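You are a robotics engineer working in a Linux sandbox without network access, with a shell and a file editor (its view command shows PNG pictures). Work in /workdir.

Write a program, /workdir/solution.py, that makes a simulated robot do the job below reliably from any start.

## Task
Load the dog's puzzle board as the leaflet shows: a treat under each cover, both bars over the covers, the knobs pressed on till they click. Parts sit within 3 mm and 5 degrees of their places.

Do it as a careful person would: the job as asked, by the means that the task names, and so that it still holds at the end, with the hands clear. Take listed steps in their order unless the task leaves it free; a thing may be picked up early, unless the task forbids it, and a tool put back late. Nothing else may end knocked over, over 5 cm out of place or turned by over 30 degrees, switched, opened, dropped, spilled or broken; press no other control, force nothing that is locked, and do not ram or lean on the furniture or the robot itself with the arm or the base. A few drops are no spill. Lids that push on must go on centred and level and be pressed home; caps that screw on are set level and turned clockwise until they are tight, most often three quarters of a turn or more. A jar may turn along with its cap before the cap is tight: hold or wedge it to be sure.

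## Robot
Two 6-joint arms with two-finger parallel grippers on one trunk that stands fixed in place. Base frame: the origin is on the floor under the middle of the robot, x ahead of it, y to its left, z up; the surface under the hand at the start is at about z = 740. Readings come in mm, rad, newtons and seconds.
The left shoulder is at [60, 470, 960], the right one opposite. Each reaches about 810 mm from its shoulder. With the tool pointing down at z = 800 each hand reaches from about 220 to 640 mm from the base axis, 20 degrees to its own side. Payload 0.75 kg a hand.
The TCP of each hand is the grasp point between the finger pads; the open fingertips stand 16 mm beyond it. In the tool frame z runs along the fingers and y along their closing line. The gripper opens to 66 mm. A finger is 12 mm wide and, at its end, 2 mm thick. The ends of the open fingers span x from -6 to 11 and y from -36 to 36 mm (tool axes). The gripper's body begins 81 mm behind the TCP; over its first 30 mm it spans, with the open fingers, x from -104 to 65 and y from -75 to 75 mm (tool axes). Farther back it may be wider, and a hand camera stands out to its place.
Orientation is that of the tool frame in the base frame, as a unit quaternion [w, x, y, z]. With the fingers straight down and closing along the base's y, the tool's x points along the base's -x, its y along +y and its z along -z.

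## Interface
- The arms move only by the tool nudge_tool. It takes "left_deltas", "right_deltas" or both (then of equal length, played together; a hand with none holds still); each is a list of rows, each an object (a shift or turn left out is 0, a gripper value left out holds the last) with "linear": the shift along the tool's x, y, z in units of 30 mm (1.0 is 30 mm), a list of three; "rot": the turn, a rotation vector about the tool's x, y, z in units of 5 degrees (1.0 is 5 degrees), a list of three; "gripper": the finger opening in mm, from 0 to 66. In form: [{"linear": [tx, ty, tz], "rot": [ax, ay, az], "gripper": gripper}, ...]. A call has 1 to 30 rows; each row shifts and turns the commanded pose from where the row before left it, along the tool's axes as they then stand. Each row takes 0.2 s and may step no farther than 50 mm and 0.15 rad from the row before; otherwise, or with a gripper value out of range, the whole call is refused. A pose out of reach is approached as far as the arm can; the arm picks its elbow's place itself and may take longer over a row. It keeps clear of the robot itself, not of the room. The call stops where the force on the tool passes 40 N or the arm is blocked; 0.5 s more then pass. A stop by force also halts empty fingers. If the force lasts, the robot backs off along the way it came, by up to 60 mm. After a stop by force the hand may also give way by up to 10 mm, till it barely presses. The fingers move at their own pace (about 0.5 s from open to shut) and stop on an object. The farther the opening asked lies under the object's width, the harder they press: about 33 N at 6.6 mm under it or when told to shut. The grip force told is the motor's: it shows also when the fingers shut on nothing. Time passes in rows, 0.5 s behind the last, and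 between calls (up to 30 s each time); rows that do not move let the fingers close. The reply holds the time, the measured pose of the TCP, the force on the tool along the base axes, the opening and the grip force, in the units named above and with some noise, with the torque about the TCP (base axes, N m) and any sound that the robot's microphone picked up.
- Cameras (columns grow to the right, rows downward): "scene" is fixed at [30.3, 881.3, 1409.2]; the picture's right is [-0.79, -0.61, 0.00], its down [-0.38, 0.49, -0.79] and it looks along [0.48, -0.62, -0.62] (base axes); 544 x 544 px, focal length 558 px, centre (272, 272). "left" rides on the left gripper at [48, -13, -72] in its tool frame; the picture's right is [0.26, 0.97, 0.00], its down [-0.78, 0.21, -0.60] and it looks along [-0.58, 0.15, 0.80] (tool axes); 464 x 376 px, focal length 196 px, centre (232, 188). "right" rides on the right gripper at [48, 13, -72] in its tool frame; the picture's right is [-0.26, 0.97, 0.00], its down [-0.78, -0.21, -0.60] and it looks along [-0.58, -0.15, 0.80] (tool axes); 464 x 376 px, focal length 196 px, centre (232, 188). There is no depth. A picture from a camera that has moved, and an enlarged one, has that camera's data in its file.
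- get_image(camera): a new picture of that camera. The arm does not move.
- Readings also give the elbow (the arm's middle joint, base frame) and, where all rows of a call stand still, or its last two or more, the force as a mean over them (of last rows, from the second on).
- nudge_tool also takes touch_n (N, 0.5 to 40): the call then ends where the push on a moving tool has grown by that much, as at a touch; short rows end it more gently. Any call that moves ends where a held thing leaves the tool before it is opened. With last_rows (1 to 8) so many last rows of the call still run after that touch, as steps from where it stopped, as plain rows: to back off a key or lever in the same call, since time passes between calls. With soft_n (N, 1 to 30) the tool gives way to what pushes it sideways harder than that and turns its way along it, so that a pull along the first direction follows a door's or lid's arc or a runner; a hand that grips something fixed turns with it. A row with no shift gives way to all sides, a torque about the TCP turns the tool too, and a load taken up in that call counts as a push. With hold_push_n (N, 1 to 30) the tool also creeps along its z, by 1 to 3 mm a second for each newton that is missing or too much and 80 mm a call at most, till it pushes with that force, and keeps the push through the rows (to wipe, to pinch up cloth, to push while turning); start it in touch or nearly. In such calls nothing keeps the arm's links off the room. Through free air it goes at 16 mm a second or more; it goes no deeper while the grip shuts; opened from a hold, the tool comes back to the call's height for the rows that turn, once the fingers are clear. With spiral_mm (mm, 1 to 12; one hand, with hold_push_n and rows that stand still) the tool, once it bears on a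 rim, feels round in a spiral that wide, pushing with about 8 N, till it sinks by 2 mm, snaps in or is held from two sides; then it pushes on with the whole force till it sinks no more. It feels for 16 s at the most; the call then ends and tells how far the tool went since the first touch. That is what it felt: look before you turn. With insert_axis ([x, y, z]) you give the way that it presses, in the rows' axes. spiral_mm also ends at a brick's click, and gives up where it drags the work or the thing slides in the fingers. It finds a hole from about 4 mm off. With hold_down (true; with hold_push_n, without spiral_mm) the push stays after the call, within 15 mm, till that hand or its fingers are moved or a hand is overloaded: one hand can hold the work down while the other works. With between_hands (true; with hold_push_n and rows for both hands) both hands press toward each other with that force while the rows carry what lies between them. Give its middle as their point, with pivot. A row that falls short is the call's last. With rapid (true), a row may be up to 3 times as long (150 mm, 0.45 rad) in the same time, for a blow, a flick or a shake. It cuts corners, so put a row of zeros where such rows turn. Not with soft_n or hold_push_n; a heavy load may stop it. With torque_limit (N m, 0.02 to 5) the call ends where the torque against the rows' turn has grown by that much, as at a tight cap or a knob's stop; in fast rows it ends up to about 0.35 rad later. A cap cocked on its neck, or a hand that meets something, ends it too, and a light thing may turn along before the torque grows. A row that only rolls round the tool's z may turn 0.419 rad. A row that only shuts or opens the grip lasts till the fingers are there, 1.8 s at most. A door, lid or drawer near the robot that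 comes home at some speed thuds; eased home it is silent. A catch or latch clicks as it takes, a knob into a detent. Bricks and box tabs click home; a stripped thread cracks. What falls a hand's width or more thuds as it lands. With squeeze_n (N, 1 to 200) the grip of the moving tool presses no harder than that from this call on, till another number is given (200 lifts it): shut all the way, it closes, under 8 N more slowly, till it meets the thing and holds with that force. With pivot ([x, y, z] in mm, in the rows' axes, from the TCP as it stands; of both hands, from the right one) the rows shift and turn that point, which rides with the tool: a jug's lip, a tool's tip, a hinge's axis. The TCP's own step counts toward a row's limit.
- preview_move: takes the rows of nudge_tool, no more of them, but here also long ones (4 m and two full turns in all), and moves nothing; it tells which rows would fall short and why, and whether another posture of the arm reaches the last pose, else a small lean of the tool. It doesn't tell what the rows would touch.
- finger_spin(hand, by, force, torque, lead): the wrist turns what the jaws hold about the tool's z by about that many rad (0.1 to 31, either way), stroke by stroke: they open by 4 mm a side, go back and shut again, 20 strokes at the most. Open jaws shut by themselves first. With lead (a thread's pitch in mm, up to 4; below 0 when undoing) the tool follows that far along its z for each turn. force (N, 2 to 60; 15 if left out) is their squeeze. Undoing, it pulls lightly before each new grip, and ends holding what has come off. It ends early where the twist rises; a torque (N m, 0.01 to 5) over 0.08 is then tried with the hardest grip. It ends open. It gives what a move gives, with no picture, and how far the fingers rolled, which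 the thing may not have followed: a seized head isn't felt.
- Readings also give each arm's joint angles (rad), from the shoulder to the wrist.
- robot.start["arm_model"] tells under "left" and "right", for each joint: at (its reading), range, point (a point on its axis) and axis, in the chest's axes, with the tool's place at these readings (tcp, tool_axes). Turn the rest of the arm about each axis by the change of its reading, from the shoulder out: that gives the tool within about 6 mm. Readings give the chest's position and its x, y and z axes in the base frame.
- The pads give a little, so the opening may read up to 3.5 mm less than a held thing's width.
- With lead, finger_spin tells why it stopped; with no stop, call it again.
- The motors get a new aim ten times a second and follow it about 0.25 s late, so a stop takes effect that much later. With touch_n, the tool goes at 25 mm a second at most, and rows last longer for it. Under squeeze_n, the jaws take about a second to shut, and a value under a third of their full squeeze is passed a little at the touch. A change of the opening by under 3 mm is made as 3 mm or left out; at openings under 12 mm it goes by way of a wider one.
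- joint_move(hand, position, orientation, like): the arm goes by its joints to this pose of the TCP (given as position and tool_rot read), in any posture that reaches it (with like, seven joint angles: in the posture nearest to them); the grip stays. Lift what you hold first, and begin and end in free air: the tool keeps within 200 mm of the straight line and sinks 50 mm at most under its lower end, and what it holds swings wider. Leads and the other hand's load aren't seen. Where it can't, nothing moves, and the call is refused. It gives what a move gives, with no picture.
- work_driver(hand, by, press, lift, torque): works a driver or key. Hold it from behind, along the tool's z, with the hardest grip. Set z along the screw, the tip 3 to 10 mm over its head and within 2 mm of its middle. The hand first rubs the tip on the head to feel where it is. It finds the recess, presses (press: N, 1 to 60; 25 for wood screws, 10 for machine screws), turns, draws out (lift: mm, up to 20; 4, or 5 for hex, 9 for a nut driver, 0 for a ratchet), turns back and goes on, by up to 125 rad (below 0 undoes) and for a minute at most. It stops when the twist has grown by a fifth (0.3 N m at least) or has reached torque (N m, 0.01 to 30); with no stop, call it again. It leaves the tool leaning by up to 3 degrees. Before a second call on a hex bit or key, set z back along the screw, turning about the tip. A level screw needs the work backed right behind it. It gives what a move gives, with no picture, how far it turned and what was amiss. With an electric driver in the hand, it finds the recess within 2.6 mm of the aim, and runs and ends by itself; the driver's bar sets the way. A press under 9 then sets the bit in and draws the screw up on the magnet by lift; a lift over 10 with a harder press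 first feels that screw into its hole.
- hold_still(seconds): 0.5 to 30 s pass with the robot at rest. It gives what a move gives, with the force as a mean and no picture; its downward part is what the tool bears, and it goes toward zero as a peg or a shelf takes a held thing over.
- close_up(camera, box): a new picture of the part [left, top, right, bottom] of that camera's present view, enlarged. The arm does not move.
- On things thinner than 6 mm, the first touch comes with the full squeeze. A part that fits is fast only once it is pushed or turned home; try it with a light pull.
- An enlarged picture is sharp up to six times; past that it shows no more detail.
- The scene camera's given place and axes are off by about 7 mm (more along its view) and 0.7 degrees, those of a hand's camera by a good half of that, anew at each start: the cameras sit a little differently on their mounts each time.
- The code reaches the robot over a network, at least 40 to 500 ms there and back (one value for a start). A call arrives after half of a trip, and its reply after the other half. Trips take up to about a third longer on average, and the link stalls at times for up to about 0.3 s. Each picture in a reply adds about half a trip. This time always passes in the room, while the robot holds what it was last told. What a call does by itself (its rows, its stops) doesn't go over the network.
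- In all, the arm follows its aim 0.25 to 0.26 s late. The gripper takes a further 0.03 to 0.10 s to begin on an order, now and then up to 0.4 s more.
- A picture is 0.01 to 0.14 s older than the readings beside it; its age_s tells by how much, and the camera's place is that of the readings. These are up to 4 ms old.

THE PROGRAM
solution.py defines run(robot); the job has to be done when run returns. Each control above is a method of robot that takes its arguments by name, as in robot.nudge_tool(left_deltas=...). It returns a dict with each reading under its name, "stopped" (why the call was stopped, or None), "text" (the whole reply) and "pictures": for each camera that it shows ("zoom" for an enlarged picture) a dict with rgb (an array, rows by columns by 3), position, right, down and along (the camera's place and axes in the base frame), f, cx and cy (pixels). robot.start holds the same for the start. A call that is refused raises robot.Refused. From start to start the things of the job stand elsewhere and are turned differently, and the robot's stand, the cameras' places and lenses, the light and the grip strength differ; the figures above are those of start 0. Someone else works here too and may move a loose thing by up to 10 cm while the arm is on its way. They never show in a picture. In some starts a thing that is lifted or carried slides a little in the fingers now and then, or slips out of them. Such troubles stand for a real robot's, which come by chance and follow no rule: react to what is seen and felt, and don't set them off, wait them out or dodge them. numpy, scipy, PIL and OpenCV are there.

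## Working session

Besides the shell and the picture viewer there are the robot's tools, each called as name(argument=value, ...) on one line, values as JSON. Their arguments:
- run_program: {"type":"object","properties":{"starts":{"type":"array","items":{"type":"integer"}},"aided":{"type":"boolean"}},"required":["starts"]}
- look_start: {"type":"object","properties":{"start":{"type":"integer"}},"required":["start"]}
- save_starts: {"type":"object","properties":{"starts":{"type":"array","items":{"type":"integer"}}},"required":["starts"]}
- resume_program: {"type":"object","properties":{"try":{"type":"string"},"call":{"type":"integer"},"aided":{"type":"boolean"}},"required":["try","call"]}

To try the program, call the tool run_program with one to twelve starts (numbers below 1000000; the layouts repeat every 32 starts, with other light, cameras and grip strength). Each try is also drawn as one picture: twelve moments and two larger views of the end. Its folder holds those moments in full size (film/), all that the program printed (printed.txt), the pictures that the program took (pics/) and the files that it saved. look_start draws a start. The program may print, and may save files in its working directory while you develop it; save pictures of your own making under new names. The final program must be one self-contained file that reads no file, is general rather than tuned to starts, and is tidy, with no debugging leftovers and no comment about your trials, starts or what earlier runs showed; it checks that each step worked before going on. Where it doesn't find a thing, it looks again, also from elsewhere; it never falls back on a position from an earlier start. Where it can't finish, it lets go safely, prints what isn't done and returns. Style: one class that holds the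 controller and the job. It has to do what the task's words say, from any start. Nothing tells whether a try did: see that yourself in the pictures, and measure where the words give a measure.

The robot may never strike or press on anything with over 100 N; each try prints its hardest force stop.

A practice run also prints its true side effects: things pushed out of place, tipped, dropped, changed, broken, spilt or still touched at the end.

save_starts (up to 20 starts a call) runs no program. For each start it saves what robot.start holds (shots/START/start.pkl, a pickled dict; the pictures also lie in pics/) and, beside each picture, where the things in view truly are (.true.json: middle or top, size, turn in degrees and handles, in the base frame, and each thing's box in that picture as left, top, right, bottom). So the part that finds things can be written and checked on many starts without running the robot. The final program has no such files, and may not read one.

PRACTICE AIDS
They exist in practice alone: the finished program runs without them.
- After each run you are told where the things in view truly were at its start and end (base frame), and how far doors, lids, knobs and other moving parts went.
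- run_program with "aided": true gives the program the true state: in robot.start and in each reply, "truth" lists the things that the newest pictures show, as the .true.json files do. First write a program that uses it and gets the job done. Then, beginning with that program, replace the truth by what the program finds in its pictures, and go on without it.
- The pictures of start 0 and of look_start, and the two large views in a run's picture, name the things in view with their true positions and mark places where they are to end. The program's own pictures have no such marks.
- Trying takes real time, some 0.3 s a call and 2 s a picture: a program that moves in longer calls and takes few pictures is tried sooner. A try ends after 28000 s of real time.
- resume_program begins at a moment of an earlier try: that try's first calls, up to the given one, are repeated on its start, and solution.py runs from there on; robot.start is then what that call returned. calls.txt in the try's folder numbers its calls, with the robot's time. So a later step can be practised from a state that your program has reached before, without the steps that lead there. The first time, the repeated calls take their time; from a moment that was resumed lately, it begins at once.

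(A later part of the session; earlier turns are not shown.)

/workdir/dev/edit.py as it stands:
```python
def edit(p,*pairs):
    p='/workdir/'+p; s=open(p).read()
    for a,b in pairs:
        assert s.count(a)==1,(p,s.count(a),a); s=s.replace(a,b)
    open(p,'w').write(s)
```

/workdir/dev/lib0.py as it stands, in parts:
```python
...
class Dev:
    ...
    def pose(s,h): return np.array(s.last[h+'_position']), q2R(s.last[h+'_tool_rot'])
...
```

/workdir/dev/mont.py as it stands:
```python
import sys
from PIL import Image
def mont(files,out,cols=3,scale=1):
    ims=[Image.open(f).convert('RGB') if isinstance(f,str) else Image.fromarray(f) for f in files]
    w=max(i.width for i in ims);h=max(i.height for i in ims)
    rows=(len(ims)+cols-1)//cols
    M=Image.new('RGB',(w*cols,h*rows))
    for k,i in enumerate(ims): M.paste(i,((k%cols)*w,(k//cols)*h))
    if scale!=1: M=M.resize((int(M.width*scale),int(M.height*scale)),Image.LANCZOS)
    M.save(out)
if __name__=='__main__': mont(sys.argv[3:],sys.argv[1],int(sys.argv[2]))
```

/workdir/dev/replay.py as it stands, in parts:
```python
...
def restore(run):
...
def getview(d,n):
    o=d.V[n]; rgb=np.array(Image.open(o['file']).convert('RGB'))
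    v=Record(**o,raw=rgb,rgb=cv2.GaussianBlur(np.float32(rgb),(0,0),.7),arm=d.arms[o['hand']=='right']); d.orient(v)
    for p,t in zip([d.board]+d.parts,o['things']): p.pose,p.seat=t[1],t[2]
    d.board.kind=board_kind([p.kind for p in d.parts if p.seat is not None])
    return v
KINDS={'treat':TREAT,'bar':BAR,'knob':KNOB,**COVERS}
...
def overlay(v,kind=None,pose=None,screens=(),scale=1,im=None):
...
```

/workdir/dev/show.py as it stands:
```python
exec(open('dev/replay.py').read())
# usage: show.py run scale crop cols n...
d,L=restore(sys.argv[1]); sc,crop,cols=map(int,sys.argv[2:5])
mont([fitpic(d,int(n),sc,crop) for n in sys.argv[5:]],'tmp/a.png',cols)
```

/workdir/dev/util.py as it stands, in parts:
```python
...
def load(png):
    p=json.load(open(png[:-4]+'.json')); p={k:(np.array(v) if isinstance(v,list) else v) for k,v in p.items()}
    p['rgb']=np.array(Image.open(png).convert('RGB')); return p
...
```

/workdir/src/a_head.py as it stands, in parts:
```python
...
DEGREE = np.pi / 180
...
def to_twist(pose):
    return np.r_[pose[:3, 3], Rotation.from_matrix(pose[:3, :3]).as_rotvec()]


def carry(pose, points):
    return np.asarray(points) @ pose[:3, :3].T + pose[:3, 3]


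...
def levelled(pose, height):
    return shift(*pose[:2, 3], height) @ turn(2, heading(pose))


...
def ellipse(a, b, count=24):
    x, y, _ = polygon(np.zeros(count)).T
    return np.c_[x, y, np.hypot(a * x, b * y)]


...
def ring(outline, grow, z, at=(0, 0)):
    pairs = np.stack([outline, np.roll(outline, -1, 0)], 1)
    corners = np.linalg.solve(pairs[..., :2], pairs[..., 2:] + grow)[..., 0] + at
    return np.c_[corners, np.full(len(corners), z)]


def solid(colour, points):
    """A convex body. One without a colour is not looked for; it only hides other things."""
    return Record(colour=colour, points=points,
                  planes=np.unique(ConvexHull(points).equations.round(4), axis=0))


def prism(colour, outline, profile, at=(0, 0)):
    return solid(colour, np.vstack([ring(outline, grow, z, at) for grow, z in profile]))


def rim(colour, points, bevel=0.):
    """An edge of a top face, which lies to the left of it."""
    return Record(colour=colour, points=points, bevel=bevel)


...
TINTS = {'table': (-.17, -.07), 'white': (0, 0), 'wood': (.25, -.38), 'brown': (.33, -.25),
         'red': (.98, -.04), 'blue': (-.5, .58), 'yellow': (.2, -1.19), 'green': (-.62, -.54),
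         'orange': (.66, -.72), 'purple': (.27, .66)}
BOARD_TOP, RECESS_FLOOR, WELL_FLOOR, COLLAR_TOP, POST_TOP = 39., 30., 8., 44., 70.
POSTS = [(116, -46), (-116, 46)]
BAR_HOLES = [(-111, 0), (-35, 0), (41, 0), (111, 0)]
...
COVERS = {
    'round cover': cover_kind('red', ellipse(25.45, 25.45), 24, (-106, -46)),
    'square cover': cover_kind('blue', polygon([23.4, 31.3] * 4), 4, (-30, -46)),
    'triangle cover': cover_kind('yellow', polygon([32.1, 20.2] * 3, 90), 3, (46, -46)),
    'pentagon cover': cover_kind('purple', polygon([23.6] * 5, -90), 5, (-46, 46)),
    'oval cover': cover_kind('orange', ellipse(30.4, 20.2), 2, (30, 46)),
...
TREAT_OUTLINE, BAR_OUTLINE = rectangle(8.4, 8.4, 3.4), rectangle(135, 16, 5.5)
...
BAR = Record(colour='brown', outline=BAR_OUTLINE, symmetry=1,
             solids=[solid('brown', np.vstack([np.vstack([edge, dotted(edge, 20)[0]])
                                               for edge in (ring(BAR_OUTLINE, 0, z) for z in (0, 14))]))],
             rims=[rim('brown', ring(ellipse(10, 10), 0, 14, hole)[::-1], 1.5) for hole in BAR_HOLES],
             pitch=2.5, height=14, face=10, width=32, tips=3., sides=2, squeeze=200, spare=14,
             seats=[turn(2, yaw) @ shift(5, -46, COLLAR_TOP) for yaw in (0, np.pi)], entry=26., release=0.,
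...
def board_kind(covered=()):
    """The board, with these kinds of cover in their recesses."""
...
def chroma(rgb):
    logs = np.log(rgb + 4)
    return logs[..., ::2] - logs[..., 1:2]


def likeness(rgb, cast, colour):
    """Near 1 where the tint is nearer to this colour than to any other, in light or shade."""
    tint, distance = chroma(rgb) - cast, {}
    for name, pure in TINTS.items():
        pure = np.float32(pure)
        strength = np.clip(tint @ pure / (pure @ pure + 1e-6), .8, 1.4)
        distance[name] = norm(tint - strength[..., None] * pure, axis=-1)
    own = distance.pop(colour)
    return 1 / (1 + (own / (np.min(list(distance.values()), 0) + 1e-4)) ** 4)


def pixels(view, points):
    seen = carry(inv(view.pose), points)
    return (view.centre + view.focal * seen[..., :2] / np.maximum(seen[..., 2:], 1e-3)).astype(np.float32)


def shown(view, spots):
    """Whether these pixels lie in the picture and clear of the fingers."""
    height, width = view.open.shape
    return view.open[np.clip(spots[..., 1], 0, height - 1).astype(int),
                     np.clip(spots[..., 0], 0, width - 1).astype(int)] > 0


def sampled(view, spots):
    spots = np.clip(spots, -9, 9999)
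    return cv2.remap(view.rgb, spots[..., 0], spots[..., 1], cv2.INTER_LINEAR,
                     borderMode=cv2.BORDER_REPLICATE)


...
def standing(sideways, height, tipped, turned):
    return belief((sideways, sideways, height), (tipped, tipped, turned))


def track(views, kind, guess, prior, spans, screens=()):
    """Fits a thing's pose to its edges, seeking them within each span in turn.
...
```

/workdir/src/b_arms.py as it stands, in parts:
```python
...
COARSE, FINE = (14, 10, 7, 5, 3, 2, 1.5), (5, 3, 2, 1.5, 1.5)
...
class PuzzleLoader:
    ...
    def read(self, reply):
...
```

```bash
cd /workdir; for s in 1 2 4; do echo == $s; awk '/APPROACH bar|DRAG bar/{f=1} f' runs/021_start$s/log.txt | grep -E "SETBACK|RESULT|FIT|APPROACH|DRAG|refit bar|FOUND|FORGOT|SLID|SETDOWN|TEXT" | cut -c1-170 | head -36; done
```

```text
== 1
[508] APPROACH bar right at [ 543.1 -244.9  737.6] 4 tilt 1 lean 0 gap 42 t 919.7
   [512] refit bar True score 0.99 share 1.03 n1 moved [-1.0 -0.6  1.9 -0.2  0.3 -0.0] z -0.5
   [514] refit bar True score 0.92 share 0.94 n1 moved [ 0.0  0.2  0.1 -0.1  0.3  0.0] z -0.4
[519] FIT bar right [  5.0 -46.0  44.0] lean 1
   [539] refit bar True score 0.83 share 1.74 n2 moved [-1.1  2.8 -1.3  4.0 -0.5 -0.3] z 42.8
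   RESULT bar [-1.1  2.8 -1.3  4.0 -0.5 -0.3] 0.83
DRAG bar [ 474.0 -156.0  739.9] -8 40 (array([-109.8,    2.1]), array([-48.3, -12.9,   0.0]))
[539] APPROACH bar right at [ 474.0 -156.0  739.9] -8 tilt 1 lean 1 gap 0 t 968.5
   [542] refit bar True score 0.92 share 0.37 n1 moved [ 1.2  1.5 -1.8  0.3 -1.2  0.1] z -1.9
   [544] refit bar False score 0.65 share 0.13 n2 moved [ 1.9  0.1 -0.1 -0.0 -0.1 -0.5] z -2.0
[544] SETBACK the bar is not where it was
   FOUND bar (array([ 474.0, -154.8,  737.6]), -7, 2)
DRAG bar [ 474.0 -154.8  737.6] -7 40 (array([-109.6,    2.8]), array([-48.3, -12.9,   0.0]))
[551] APPROACH bar right at [ 474.0 -154.8  737.6] -7 tilt 2 lean 2 gap 0 t 989.6
   [554] refit bar True score 0.89 share 0.38 n1 moved [ 1.4 -0.3 -0.2  0.1 -0.3 -0.3] z -2.7
   [556] refit bar True score 0.78 share 0.19 n2 moved [ 0.7  0.5 -1.2  0.1 -1.0 -0.3] z -3.9
[560] SETBACK the fingers were held up at the bar
DRAG bar [ 476.2 -154.8  736.1] -8 42 (array([42.6,  1.9]), array([-48.3, -12.9,   0.0]))
[560] APPROACH bar right at [ 476.2 -154.8  736.1] -8 tilt 3 lean 3 gap 0 t 1007.1
   [563] refit bar True score 0.92 share 0.42 n1 moved [-1.3  0.6  0.0  0.2  0.0 -0.0] z -3.9
   [565] refit bar True score 0.97 share 0.28 n1 moved [ 0.6  0.5 -1.0  0.2  0.2  0.0] z -4.9
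   FOUND bar (array([ 426.9, -163.7,  737.7]), -12, 2)
[581] APPROACH bar right at [ 426.9 -163.7  737.7] -12 tilt 2 lean 30 gap 54 t 1039.7
   [585] refit bar True score 0.97 share 0.83 n1 moved [-0.6 -0.2  0.7 -0.2  0.2  0.4] z -1.7
   [587] refit bar True score 0.79 share 0.79 n2 moved [-0.8 -0.2 -0.4 -0.5  0.3  0.1] z -2.1
[593] FIT bar right [-5.0 46.0 44.0] lean 29
   [594] TEXT stopped in row 20 (right hand): the held thing left the tool | 
[595] SETBACK a part has slipped out of the right hand
   FOUND bar (array([ 451.5, -125.2,  739.2]), -13, 1)
[602] APPROACH bar right at [ 451.5 -125.2  739.2] -13 tilt 1 lean 30 gap 54 t 1082.2
   [606] refit bar True score 0.89 share 0.81 n1 moved [-1.8  0.5 -1.1  0.5 -0.4  0.1] z -1.9
   [608] refit bar False score 0.60 share 0.60 n2 moved [ 0.2 -0.1  0.1 -0.1  0.3  0.5] z -1.8
[608] SETBACK the bar is not where it was
   FOUND bar (array([ 450.8, -125.2,  739.5]), -13, 1)
[615] APPROACH bar right at [ 450.8 -125.2  739.5] -13 tilt 1 lean 30 gap 54 t 1112.7
   [619] refit bar True score 0.87 share 0.78 n2 moved [-1.1  0.7 -2.0  0.6 -0.3  0.3] z -2.4
== 2
[533] APPROACH bar right at [ 616.7 -205.6  740.5] 4 tilt 1 lean 15 gap 54 t 975.7
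   [537] refit bar True score 0.98 share 0.99 n1 moved [ 0.8 -0.3  1.0  0.0  0.8 -0.2] z 0.5
   [539] refit bar True score 0.94 share 0.96 n1 moved [ 0.6  0.2 -0.7  0.4 -0.1  0.1] z -0.2
[544] FIT bar right [  5.0 -46.0  44.0] lean 15
   [555] TEXT stopped in row 12 (right hand): it sank and bears again, or is held from two sides | the right tool went since the first touch: [0.6, -0.1, -12.5]
   [565] refit bar True score 0.79 share 1.62 n2 moved [-2.2  3.1  1.7  2.4  0.6 -0.5] z 44.5
   RESULT bar [-2.2  3.1  1.7  2.4  0.6 -0.5] 0.79
[565] SETBACK the bar does not sit right
DRAG bar [ 772.1 -420.5  738.9] -93 234 (array([41.4, -7.0]), array([ 5.0, -8.7,  0.0]))
[577] APPROACH bar right at [ 772.1 -420.5  738.9] -93 tilt 3 lean 48 gap 0 t 1057.6
   [580] refit bar True score 0.92 share 0.92 n1 moved [-1.5 -1.0  3.6  0.6  0.1  0.4] z 1.5
   [582] refit bar False score 0.63 share 0.68 n2 moved [-0.3  0.4 -0.1  0.1  0.0 -0.1] z 1.4
[582] SETBACK the bar is not where it was
   FOUND bar (array([ 771.7, -419.4,  740.1]), -93, 2)
DRAG bar [ 771.7 -419.4  740.1] -93 234 (array([110.9,  -5.9]), array([-30.0,   0.0,   0.0]))
[621] APPROACH bar right at [ 771.7 -419.4  740.1] -93 tilt 2 lean 42 gap 0 t 1168.0
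   [624] refit bar True score 0.97 share 0.64 n1 moved [-0.1  0.2  2.3  0.1  0.1  0.2] z 1.3
   [626] refit bar True score 0.87 share 0.57 n2 moved [-0.6  0.2  0.2  0.1  0.1  0.1] z 1.6
[632] SETBACK the fingers were held up at the bar
DRAG bar [ 772.3 -418.7  742.6] -93 234 (array([41.3, -5.8]), array([-58.0, -15.5,   0.0]))
[632] APPROACH bar right at [ 772.3 -418.7  742.6] -93 tilt 2 lean 42 gap 0 t 1188.8
   [635] refit bar True score 0.94 share 0.97 n1 moved [ 0.2 -1.5 -0.4 -0.1  0.2 -0.1] z 1.2
   [637] refit bar True score 0.80 share 0.82 n2 moved [ 0.0  0.3 -0.1 -0.3 -0.1 -0.2] z 1.1
[643] SETBACK the fingers were held up at the bar
DRAG bar [ 771.1 -418.9  742.1] -93 233 (array([41.3, -5.9]), array([-50.0,   0.0,   0.0]))
[643] APPROACH bar right at [ 771.1 -418.9  742.1] -93 tilt 2 lean 42 gap 0 t 1203.7
   [646] refit bar True score 0.95 share 1.01 n1 moved [ 0.3 -0.5 -0.0 -0.1  0.1  0.0] z 1.1
   [648] refit bar True score 0.80 share 0.84 n2 moved [-0.2  0.1  0.3 -0.0 -0.1 -0.2] z 1.4
[655] SETBACK the fingers were held up at the bar
DRAG bar [ 770.7 -419.0  742.4] -93 233 (array([110.9,  -5.1]), array([-80.0,   0.0,   0.0]))
[655] APPROACH bar right at [ 770.7 -419.0  742.4] -93 tilt 2 lean 37 gap 0 t 1219.1
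   [658] refit bar True score 0.96 share 0.65 n1 moved [ 0.8 -1.6  0.6  0.0  0.4  0.1] z 2.1
   [660] refit bar True score 0.87 share 0.55 n2 moved [-0.5  0.5 -0.2  0.1 -0.1  0.1] z 1.9
[664] SETBACK the fingers were held up at the bar
DRAG bar [ 769.6 -419.1  742.9] -93 231 (array([110.7,  -5.0]), array([-80.0,   0.0,   0.0]))
[664] APPROACH bar right at [ 769.6 -419.1  742.9] -93 tilt 2 lean 37 gap 0 t 1231.7
== 4
[588] APPROACH bar right at [ 391.3 -287.3  740.0] -177 tilt 2 lean 0 gap 54 t 1120.3
   [592] refit bar True score 0.96 share 1.02 n1 moved [-0.4 -0.2  0.7  0.0  0.1 -0.1] z -1.0
   [594] refit bar True score 0.93 share 0.95 n1 moved [-0.2 -0.2 -0.2  0.1  0.0  0.0] z -1.2
[599] FIT bar right [-5.0 46.0 44.0] lean 1
   [616] refit bar True score 0.74 share 1.53 n2 moved [ 0.2 -0.0 -0.6 -0.6 -0.3 -0.1] z 42.9
   RESULT bar [ 0.2 -0.0 -0.6 -0.6 -0.3 -0.1] 0.74
DRAG bar [640.1 -85.2 740.6] -108 216 (array([111.3,  -0.7]), array([-100.0,    0.0,    0.0]))
[616] APPROACH bar right at [640.1 -85.2 740.6] -108 tilt 1 lean 16 gap 0 t 1169.1
   [619] refit bar False score 0.67 share 0.72 n2 moved [-3.7  4.0 -5.9  0.2  2.1  0.4] z -7.0
[619] SETBACK the bar is not where it was
   FOUND bar (array([639.2, -84.6, 739.8]), -108, 1)
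DRAG bar [639.2 -84.6 739.8] -108 216 (array([110.6,   1.0]), array([-144.9,  -38.8,    0.0]))
[626] APPROACH bar right at [639.2 -84.6 739.8] -108 tilt 1 lean 9 gap 0 t 1191.4
   [629] refit bar True score 0.71 share 0.64 n2 moved [-1.4  3.7 -1.4  0.4  0.6  0.0] z -3.3
   [631] refit bar False score 0.63 share 0.39 n2 moved [-0.9  2.2 -0.5 -0.0  0.2  0.1] z -3.7
[631] SETBACK the bar is not where it was
   FOUND bar (array([639.6, -84.5, 739.4]), -108, 1)
DRAG bar [639.6 -84.5 739.4] -108 216 (array([42.8, -1.0]), array([-90.0,   0.0,   0.0]))
[638] APPROACH bar right at [639.6 -84.5 739.4] -108 tilt 1 lean 24 gap 0 t 1218.8
   [641] refit bar False score 0.65 share 0.79 n2 moved [ 0.8 -1.0  1.6 -0.2 -0.2 -0.2] z -0.7
[641] SETBACK the bar is not where it was
   FOUND bar (array([640.2, -84.2, 739.1]), -108, 2)
DRAG bar [640.2 -84.2 739.1] -108 217 (array([42.7, -0.9]), array([-80.0,   0.0,   0.0]))
[648] APPROACH bar right at [640.2 -84.2 739.1] -108 tilt 2 lean 24 gap 0 t 1243.9
   [651] refit bar False score 0.67 share 0.84 n2 moved [ 1.2 -1.4  1.7 -0.3 -0.3 -0.0] z -0.9
[651] SETBACK the bar is not where it was
   FOUND bar (array([639.3, -84.6, 739.7]), -108, 1)
DRAG bar [639.3 -84.6 739.7] -108 216 (array([42.8, -1.0]), array([-80.0,   0.0,   0.0]))
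[658] APPROACH bar right at [639.3 -84.6 739.7] -108 tilt 1 lean 24 gap 0 t 1269.9
   [661] refit bar False score 0.66 share 0.82 n2 moved [ 0.9 -1.0  1.2 -0.4 -0.1 -0.2] z -0.9
[661] SETBACK the bar is not where it was
   FOUND bar (array([639.4, -84.8, 739.6]), -108, 2)
DRAG bar [639.4 -84.8 739.6] -108 216 (array([110.6,   1.0]), array([-154.5,  -41.4,    0.0]))
[668] APPROACH bar right at [639.4 -84.8 739.6] -108 tilt 2 lean 9 gap 0 t 1295.0
   [671] refit bar True score 0.73 share 0.74 n2 moved [-1.5  3.5 -3.9  0.6  1.7  0.2] z -6.0
   [673] refit bar False score 0.62 share 0.41 n2 moved [-1.8  2.8 -0.9  0.0  0.7  0.4] z -6.8
```

```bash
cd /workdir && python3 dev/show.py 021_start4 2 0 2 619 641 616 594 && cp tmp/a.png tmp/b.png && python3 dev/show.py 021_start1 2 0 2 544 608 539 556
```

```text
(no output)
```

View /workdir/tmp/b.png

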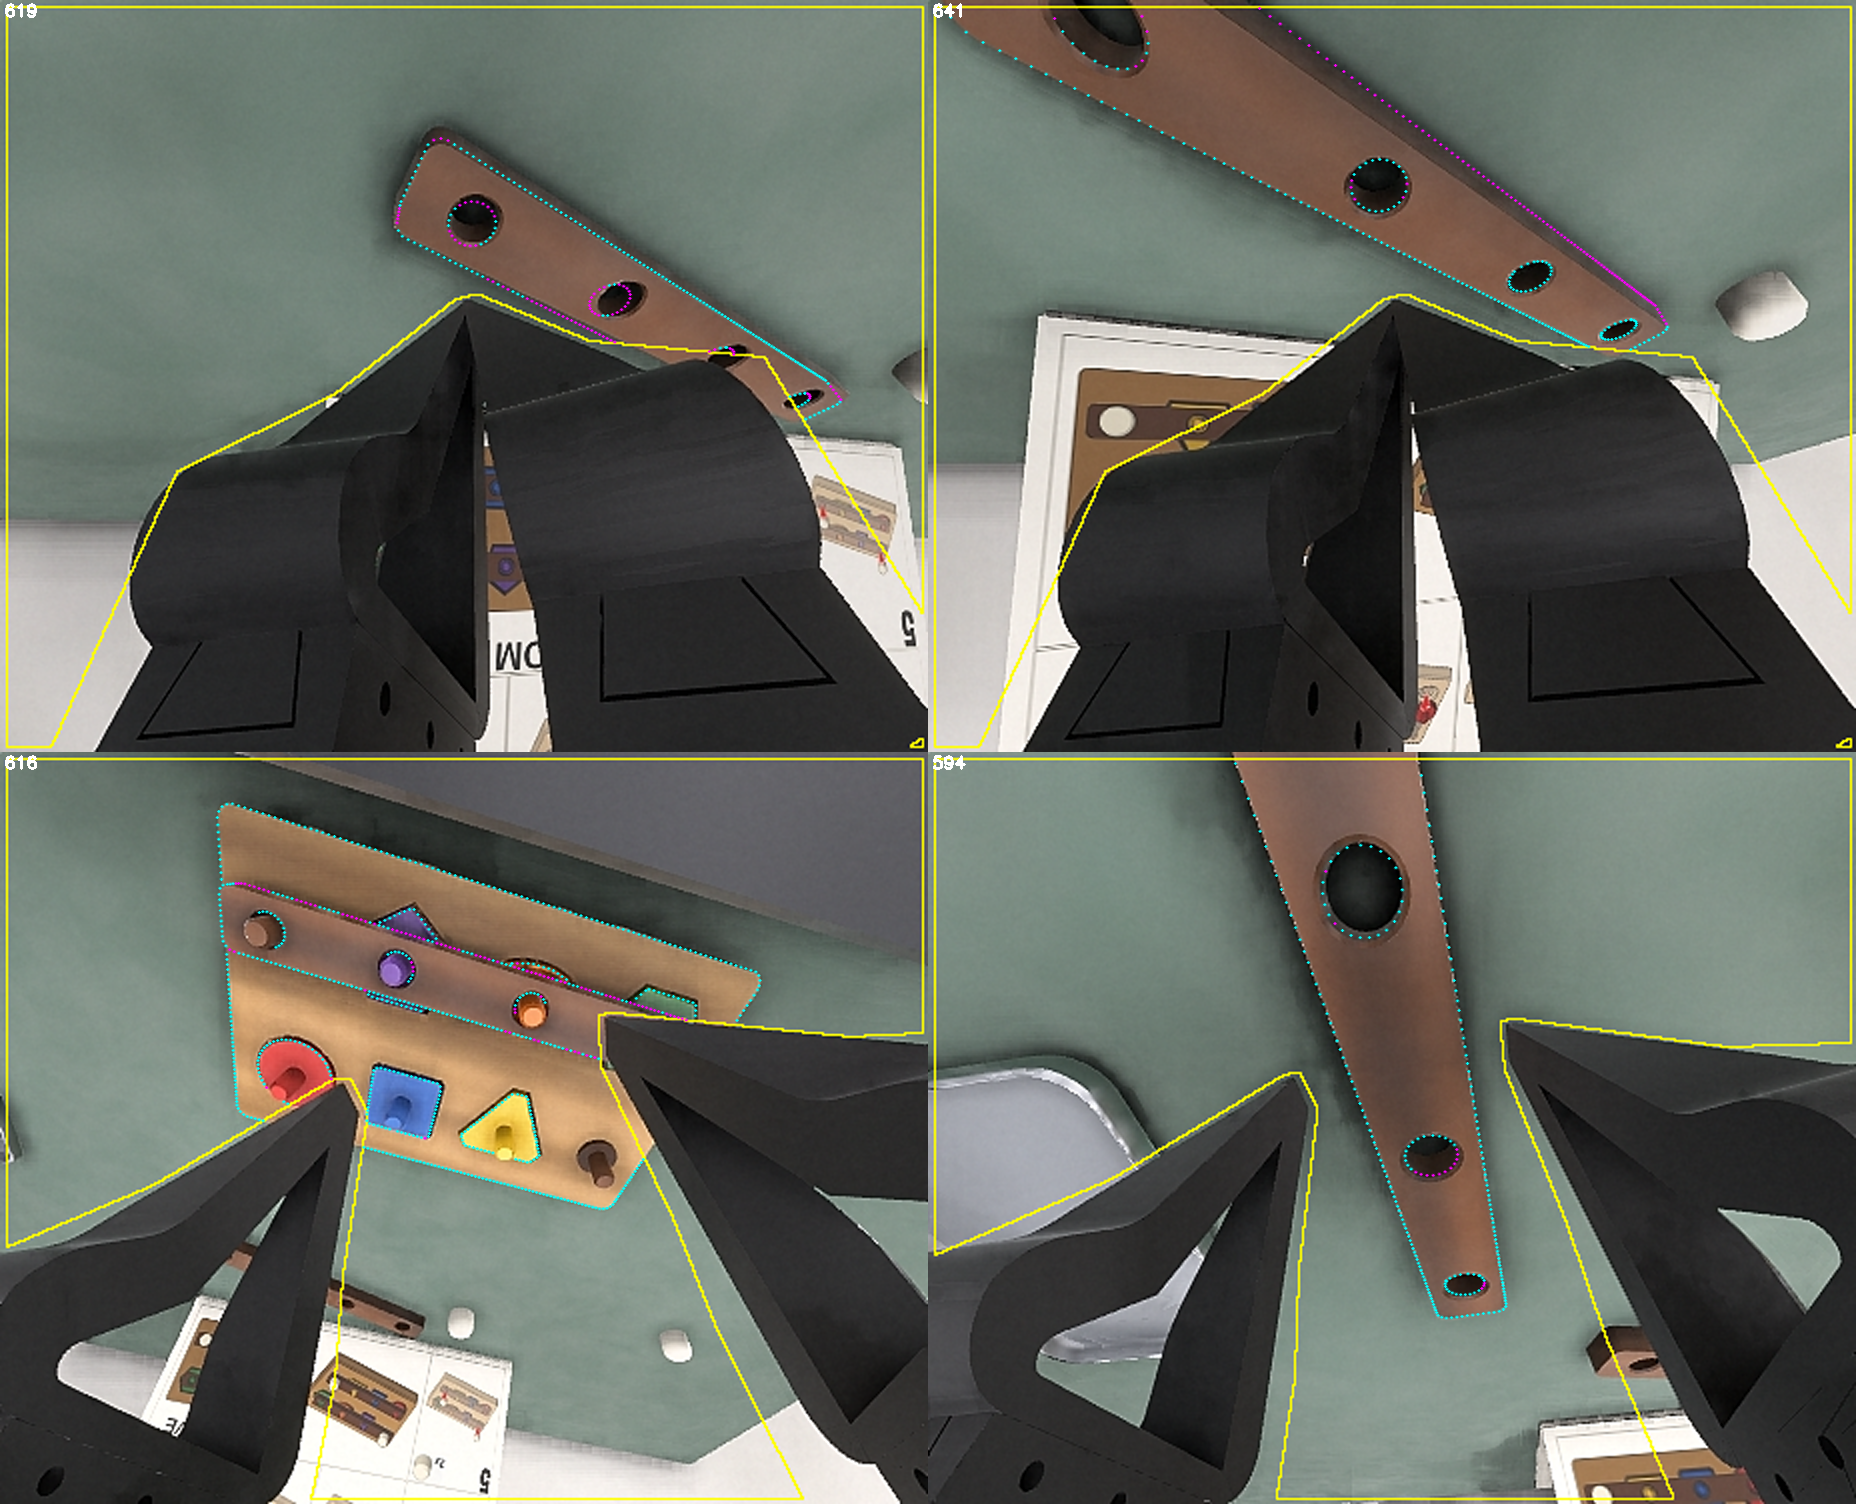

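View /workdir/tmp/a.png

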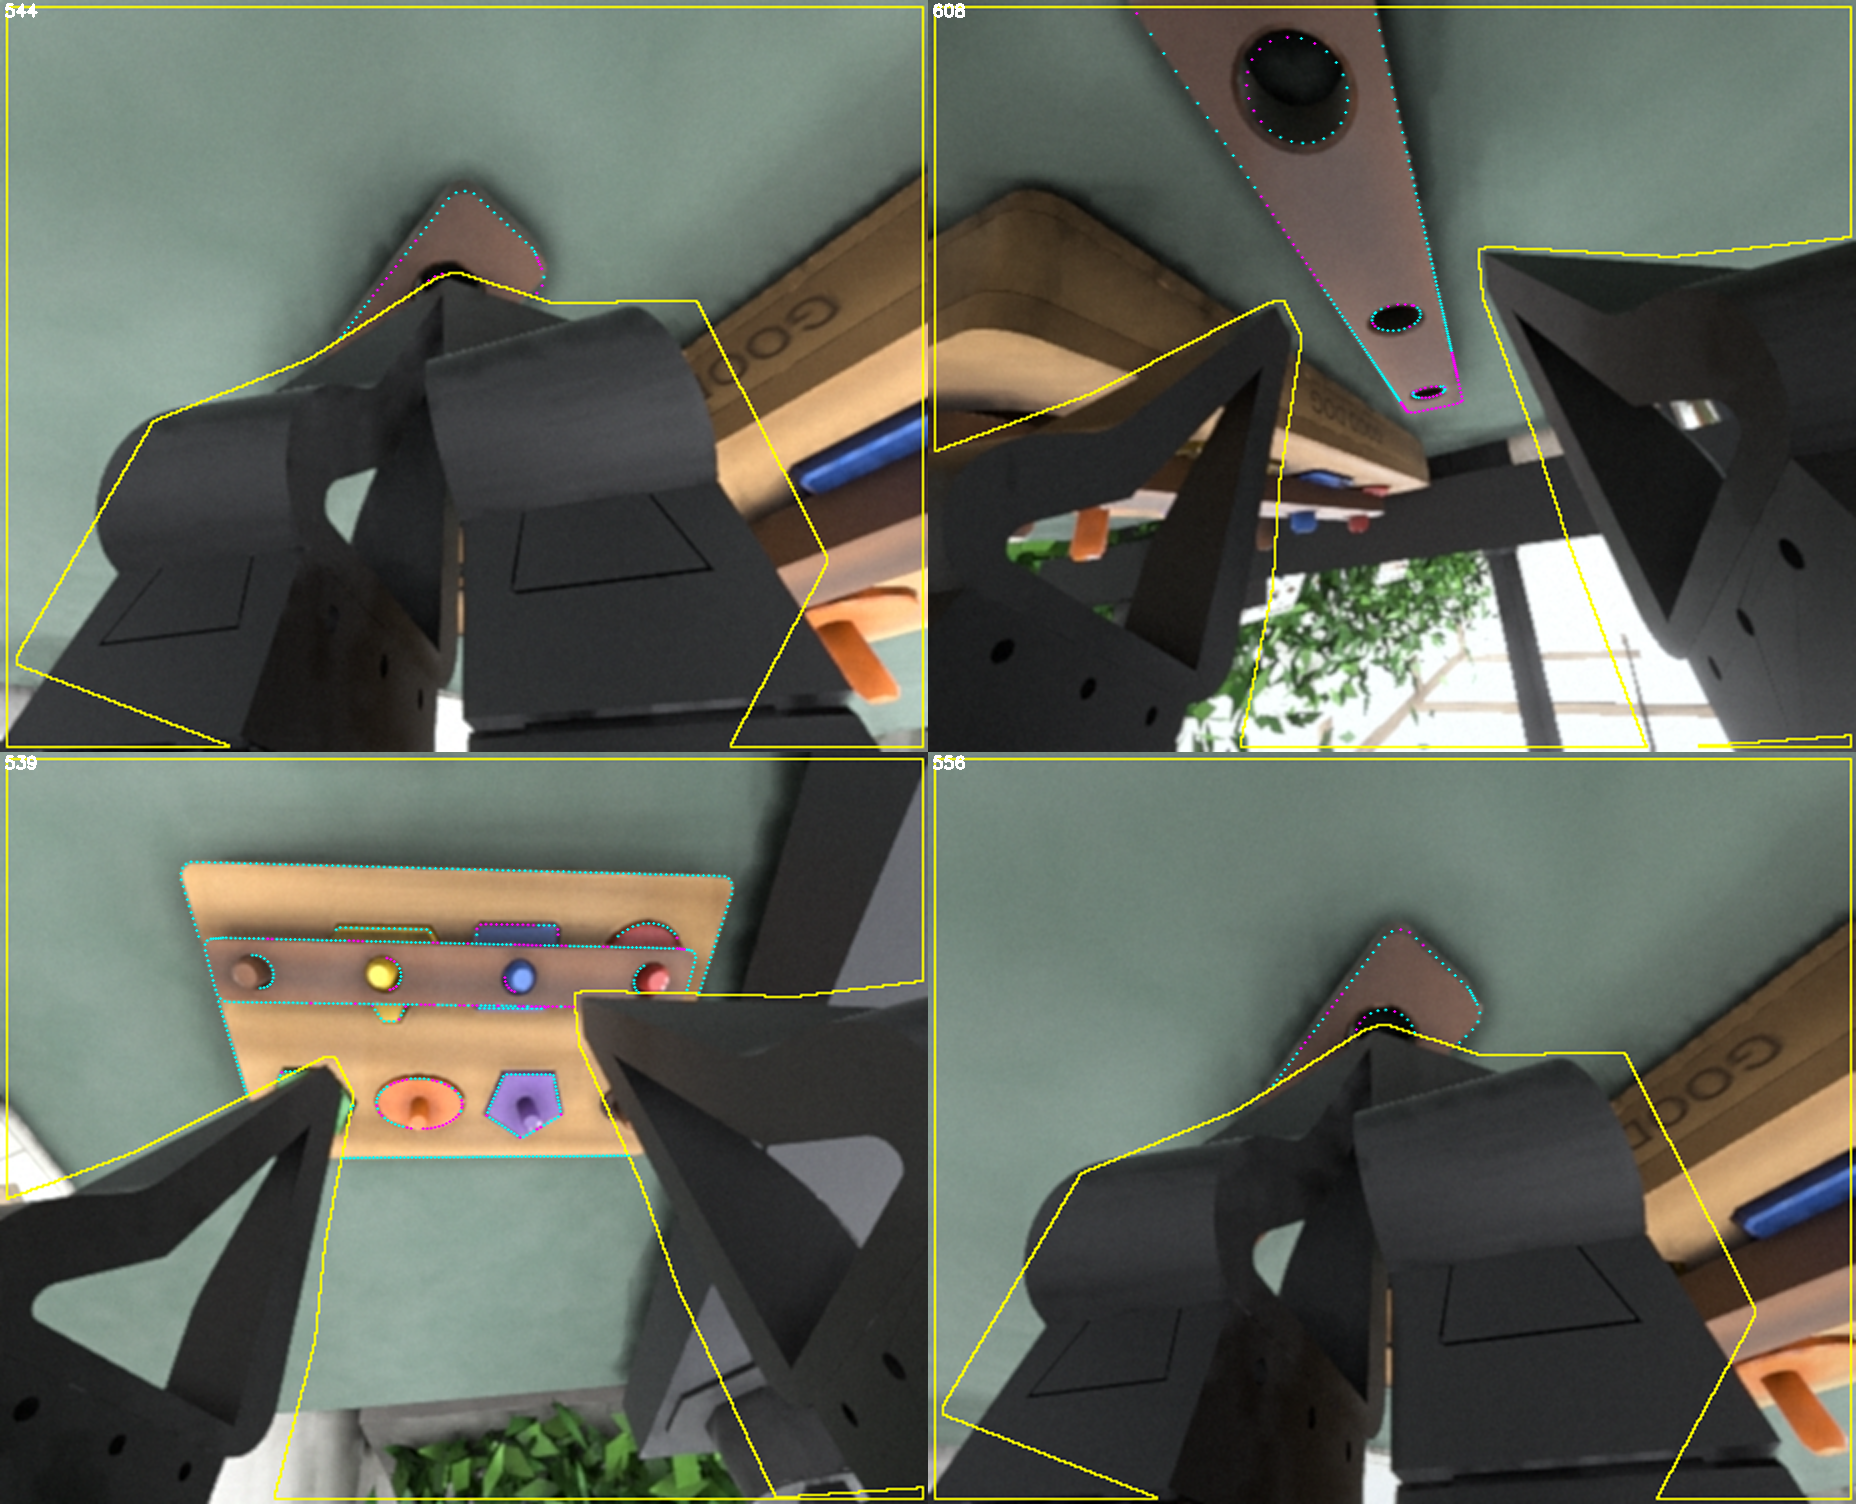

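```bash
cd /workdir && cat > dev/h1.py <<'E'
exec(open('dev/replay.py').read())
RUNS=['016_start3','016_start5','016_start7','016_start14','021_start0','021_start1','021_start2','021_start4']
cases=[]
for run in RUNS:
    d,L=restore(run); k=0
    for n,o in d.V.items():
        for f in o['fits']:
            if f[0] in (13,14):
                v=getview(d,n); z=f[2][2,3]-d.table
                mode='hand' if 26<v.gap<35 else 'seat' if z>30 else 'drag' if v.gap<5 else 'table'
                v.rgb=None
                cases.append(dict(run=run,n=n,mode=mode,view=v,guess=f[1],pose=f[2],scr=[(a,b) for a,b in f[4]],table=d.table,covered=[p.name for p in d.parts if p.seat is not None],k=f[0]))
for c in cases:
    v=c['view']; c['view']=dict(raw=v.raw,open=v.open,pose=v.pose,centre=v.centre,focal=v.focal,cast=v.arm.cast,gap=v.gap,truth=getattr(v,'truth',None))
pickle.dump(cases,open('tmp/bars.pkl','wb'))
import collections; print(collections.Counter((c['run'],c['mode']) for c in cases))
E
python3 dev/h1.py; cat > dev/barlib.py <<'E'
exec(open('dev/replay.py').read())
cases=pickle.load(open('tmp/bars.pkl','rb'))
for c in cases:
    v=c['view']=Record(**c['view']); v.arm=Record(cast=v.cast); v.rgb=cv2.GaussianBlur(np.float32(v.raw),(0,0),.7)
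    B=board_kind([COVERS[n] for n in c['covered'] if n in COVERS])
    c['S']=[Record(pose=p,kind=B if n=='board' else KINDS[n]) for n,p in c['scr']]
E
cat > dev/h2.py <<'E'
exec(open('dev/barlib.py').read())
P=np.array([[x,y,14] for x in range(-130,131,4) for y in (-11,-5,0,5,11) if min(np.hypot(x-h,y) for h,_ in BAR_HOLES)>14])
T=[];Q=[]
for c in cases:
    v=c['view']
    if c['mode'] not in('table','hand'): continue
    px=pixels(v,carry(c['pose'],P)); ok=shown(v,px)
    if ok.sum()>5: rgb=sampled(v,px[None])[0][ok]; T.append(np.c_[chroma(rgb)-v.cast,likeness(rgb,v.cast,'brown')])
    if c['mode']=='table':
        px=pixels(v,carry(c['pose'],[[x,y,0] for x in range(-130,131,4) for y in (-30,30)])); ok=shown(v,px)
        if ok.sum()>5: rgb=sampled(v,px[None])[0][ok]; Q.append(chroma(rgb)-v.cast)
T=np.vstack(T);Q=np.vstack(Q)
bx=np.arange(-.3,.65,.05); by=np.arange(-.5,.25,.05)
for X in (T,Q):
    H=np.histogram2d(X[:,1],X[:,0],(by,bx))[0]; print('     '+''.join(f'{x:5.2f}' for x in bx[:-1]))
    for y,r in zip(by,H): 
        if r.sum(): print(f'{y:5.2f}'+''.join(f'{1000*h/len(X):5.0f}' if h>len(X)/2000 else '    .' for h in r))
print((T[:,2]<.5).mean())
E
python3 dev/h2.py
```

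```text
Counter({('021_start2', 'drag'): 40, ('021_start1', 'table'): 26, ('016_start14', 'hand'): 23, ('021_start4', 'drag'): 20, ('016_start7', 'hand'): 9, ('021_start1', 'drag'): 8, ('016_start14', 'table'): 7, ('016_start3', 'hand'): 6, ('021_start0', 'hand'): 6, ('016_start7', 'seat'): 5, ('016_start3', 'table'): 4, ('016_start5', 'table'): 4, ('016_start5', 'hand'): 4, ('016_start7', 'table'): 4, ('021_start0', 'table'): 4, ('021_start1', 'hand'): 4, ('021_start2', 'hand'): 4, ('021_start4', 'hand'): 3, ('016_start3', 'seat'): 2, ('016_start14', 'seat'): 2, ('021_start0', 'seat'): 2, ('021_start2', 'table'): 2, ('021_start4', 'table'): 2, ('016_start5', 'seat'): 1, ('021_start1', 'seat'): 1, ('021_start2', 'seat'): 1, ('021_start4', 'seat'): 1})
     -0.30-0.25-0.20-0.15-0.10-0.05-0.00 0.05 0.10 0.15 0.20 0.25 0.30 0.35 0.40 0.45 0.50 0.55
-0.50    .    .    .    .    .    .    .    .    .    .    .    .    .    .    .    .    .    .
-0.45    .    .    .    .    .    .    .    .    .    .    .    .    .    .    .    .    .    .
-0.40    .    .    .    .    .    .    .    .    .    .    .    .    .    .    .    .    .    .
-0.35    .    .    .    .    .    .    .    .    .    .    .    .    .    .    .    .    .    .
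-0.30    .    .    .    .    .    .    .    .    .    .    .    .   15    .    .    .    .    .
-0.25    .    .    .    .    .    .    .    .    .    .    .   70   41    .    .    .    .    .
-0.20    .    .    .    .    .    .    .    .    .    .   92  204    3    .    .    .    .    .
-0.15    .    .    .    .    .    .    .    .    1   74  213   10    .    .    .    .    .    .
-0.10    .    .    .    .    .    .    .    1   45  165    9    .    .    .    .    .    .    .
-0.05    .    .    .    .    .    .    .    5   48    1    .    .    .    .    .    .    .    .
 0.15    .    .    .    .    .    .    .    .    .    .    .    .    .    .    .    .    .    .
     -0.30-0.25-0.20-0.15-0.10-0.05-0.00 0.05 0.10 0.15 0.20 0.25 0.30 0.35 0.40 0.45 0.50 0.55
-0.10    .    .  799  192    .    .    .    .    .    1    .    .    .    .    .    .    .    .
-0.05    .    .    2    3    .    .    .    .    .    .    .    .    .    .    .    .    .    .
0.12590639419907712
```

```bash
cd /workdir && python3 - <<'E'
exec(open('dev/edit.py').read())
edit('src/a_head.py',
('''BOARD_TOP, RECESS_FLOOR''','''GLARE = {'brown': (.17, -.08)}
BOARD_TOP, RECESS_FLOOR'''),
('''    tint, distance = chroma(rgb) - cast, {}
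    for name, pure in TINTS.items():
        pure = np.float32(pure)
        strength = np.clip(tint @ pure / (pure @ pure + 1e-6), .8, 1.4)
        distance[name] = norm(tint - strength[..., None] * pure, axis=-1)
    own = distance.pop(colour)
    return 1 / (1 + (own / (np.min(list(distance.values()), 0) + 1e-4)) ** 4)
''','''    tint = chroma(rgb) - cast

    def distance(*tints):
        return np.min([norm(tint - np.clip(tint @ pure / (pure @ pure + 1e-6), .8, 1.4)[..., None] * pure, axis=-1)
                       for pure in np.float32(tints)], 0)

    own = distance(*(tints[colour] for tints in (TINTS, GLARE) if colour in tints))
    return 1 / (1 + (own / (distance(*(TINTS[name] for name in TINTS if name != colour)) + 1e-4)) ** 4)
'''))
E
cat > dev/h3.py <<'E'
exec(open('dev/barlib.py').read())
def K(grow,z,hr=10,hb=1.5,bev=0):
    return Record(outline=BAR_OUTLINE,pitch=2.5,solids=[solid(None,ring(BAR_OUTLINE,min(grow,0),0).tolist()+ring(BAR_OUTLINE,min(grow,0),z).tolist()) if 0 else prism(None,BAR_OUTLINE,[(grow,0),(grow,z)])],
       rims=[rim('brown',ring(BAR_OUTLINE,grow,z),bev)]+[rim('brown', ring(ellipse(hr,hr), 0, 14, h)[::-1], hb) for h in BAR_HOLES])
def test(name,kind):
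    out={}
    for c in cases[::int(sys.argv[1])]:
        v=c['view']; g=c['pose']
        if c['mode'] in('table','drag'): g=levelled(g,c['table']); pr=standing(10,2,1,10)
        elif c['mode']=='hand': pr=standing(3,3,3,3)
        else: pr=standing(5,4,6,8)
        f=max((track([v],kind,g,pr,sp,c['S']) for sp in (FINE,COARSE)),key=lambda f:f.score)
        out.setdefault(c['mode'],[]).append([f.score,f.pose[2,3]-g[2,3],norm(to_twist(inv(g)@f.pose)[3:5])/DEGREE])
    print(f'{name:22}',' | '.join(f'{m} sc {np.percentile(np.array(o)[:,0],[5,25,50])} z {np.mean(o,0)[1]:.1f}±{np.std(o,0)[1]:.1f} tilt {np.mean(o,0)[2]:.1f}' for m,o in sorted(out.items())),flush=True)
if __name__=='__main__':
  test('sil',BAR)
  for a in [(0,14),(-.7,14),(0,13),(-.5,13.5),(-1.2,14,10,1.5,1.2),(-.5,13.5,9.5,1),(-.5,13.5,10.5,1.5),(-.5,13.5,10,1)]: test(str(a),K(*a))
E
time python3 dev/h3.py 2
```

```text
sil                    drag sc [0.74 0.82 0.91] z 0.0±1.5 tilt 0.6 | hand sc [0.81 0.84 0.85] z -1.5±2.8 tilt 2.3 | seat sc [0.7  0.74 0.8 ] z 0.9±0.8 tilt 2.6 | table sc [0.94 0.95 0.96] z -0.2±0.5 tilt 0.3
(0, 14)                drag sc [0.86 0.88 0.91] z 0.6±1.1 tilt 0.3 | hand sc [0.56 0.58 0.64] z -0.2±2.3 tilt 1.7 | seat sc [0.74 0.77 0.79] z 0.3±0.9 tilt 1.8 | table sc [0.92 0.94 0.96] z 0.4±0.6 tilt 0.5
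(-0.7, 14)             drag sc [0.86 0.87 0.89] z 1.5±0.7 tilt 1.0 | hand sc [0.53 0.59 0.64] z 1.2±2.5 tilt 1.7 | seat sc [0.73 0.75 0.8 ] z 3.1±1.6 tilt 4.3 | table sc [0.9  0.93 0.95] z 3.7±0.8 tilt 1.3
(0, 13)                drag sc [0.89 0.9  0.92] z 1.0±1.1 tilt 0.3 | hand sc [0.55 0.59 0.63] z 0.0±2.4 tilt 1.4 | seat sc [0.74 0.77 0.79] z 0.8±1.0 tilt 1.9 | table sc [0.92 0.95 0.97] z 1.1±0.6 tilt 0.5
(-0.5, 13.5)           drag sc [0.87 0.89 0.92] z 1.5±0.8 tilt 0.8 | hand sc [0.53 0.59 0.63] z 0.9±2.5 tilt 1.7 | seat sc [0.74 0.77 0.8 ] z 2.5±1.4 tilt 3.3 | table sc [0.91 0.93 0.96] z 3.1±0.7 tilt 1.1
(-1.2, 14, 10, 1.5, 1.2) drag sc [0.87 0.89 0.91] z 0.9±1.0 tilt 0.7 | hand sc [0.56 0.58 0.63] z 0.2±2.4 tilt 1.4 | seat sc [0.76 0.78 0.81] z 0.9±1.0 tilt 2.0 | table sc [0.92 0.95 0.97] z 1.3±0.5 tilt 0.6
(-0.5, 13.5, 9.5, 1)   drag sc [0.88 0.91 0.92] z 1.2±0.9 tilt 0.9 | hand sc [0.52 0.58 0.62] z 0.7±2.4 tilt 1.8 | seat sc [0.74 0.76 0.79] z 2.3±1.5 tilt 3.4 | table sc [0.91 0.92 0.96] z 3.1±0.8 tilt 1.1
(-0.5, 13.5, 10.5, 1.5) drag sc [0.86 0.87 0.89] z 1.3±0.7 tilt 0.8 | hand sc [0.53 0.58 0.63] z 0.9±2.4 tilt 1.7 | seat sc [0.73 0.77 0.8 ] z 2.4±1.2 tilt 3.3 | table sc [0.9  0.93 0.95] z 3.1±0.8 tilt 1.1
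(-0.5, 13.5, 10, 1)    drag sc [0.87 0.89 0.91] z 1.2±0.8 tilt 0.9 | hand sc [0.52 0.55 0.61] z 0.6±2.3 tilt 1.8 | seat sc [0.74 0.77 0.79] z 2.3±1.3 tilt 3.1 | table sc [0.88 0.92 0.95] z 3.1±0.7 tilt 1.1
real	2m31.795s
user	2m28.667s
sys	0m0.219s
```

```bash
cd /workdir && cat > dev/h4.py <<'E'
sys_argv=None
import sys
src=open('dev/h3.py').read().split("if __name__")[0]; exec(src)
ims=[]
sel=[c for c in cases if c['mode']=='hand' and c['run'].startswith('021')][::5][:4]
for c in sel:
    v=c['view']; kind=K(0,14); f=track([v],kind,c['pose'],standing(3,3,3,3),FINE,c['S'])
    im=overlay(v,kind,f.pose,c['S'],2)[:,200:700].copy(); cv2.putText(im,f"{c['run']} {c['n']} {f.score:.2f}",(4,16),0,.55,(255,255,255),2); ims.append(im)
mont(ims,'tmp/a.png',4)
E
python3 dev/h4.py
```

```text
(no output)
```

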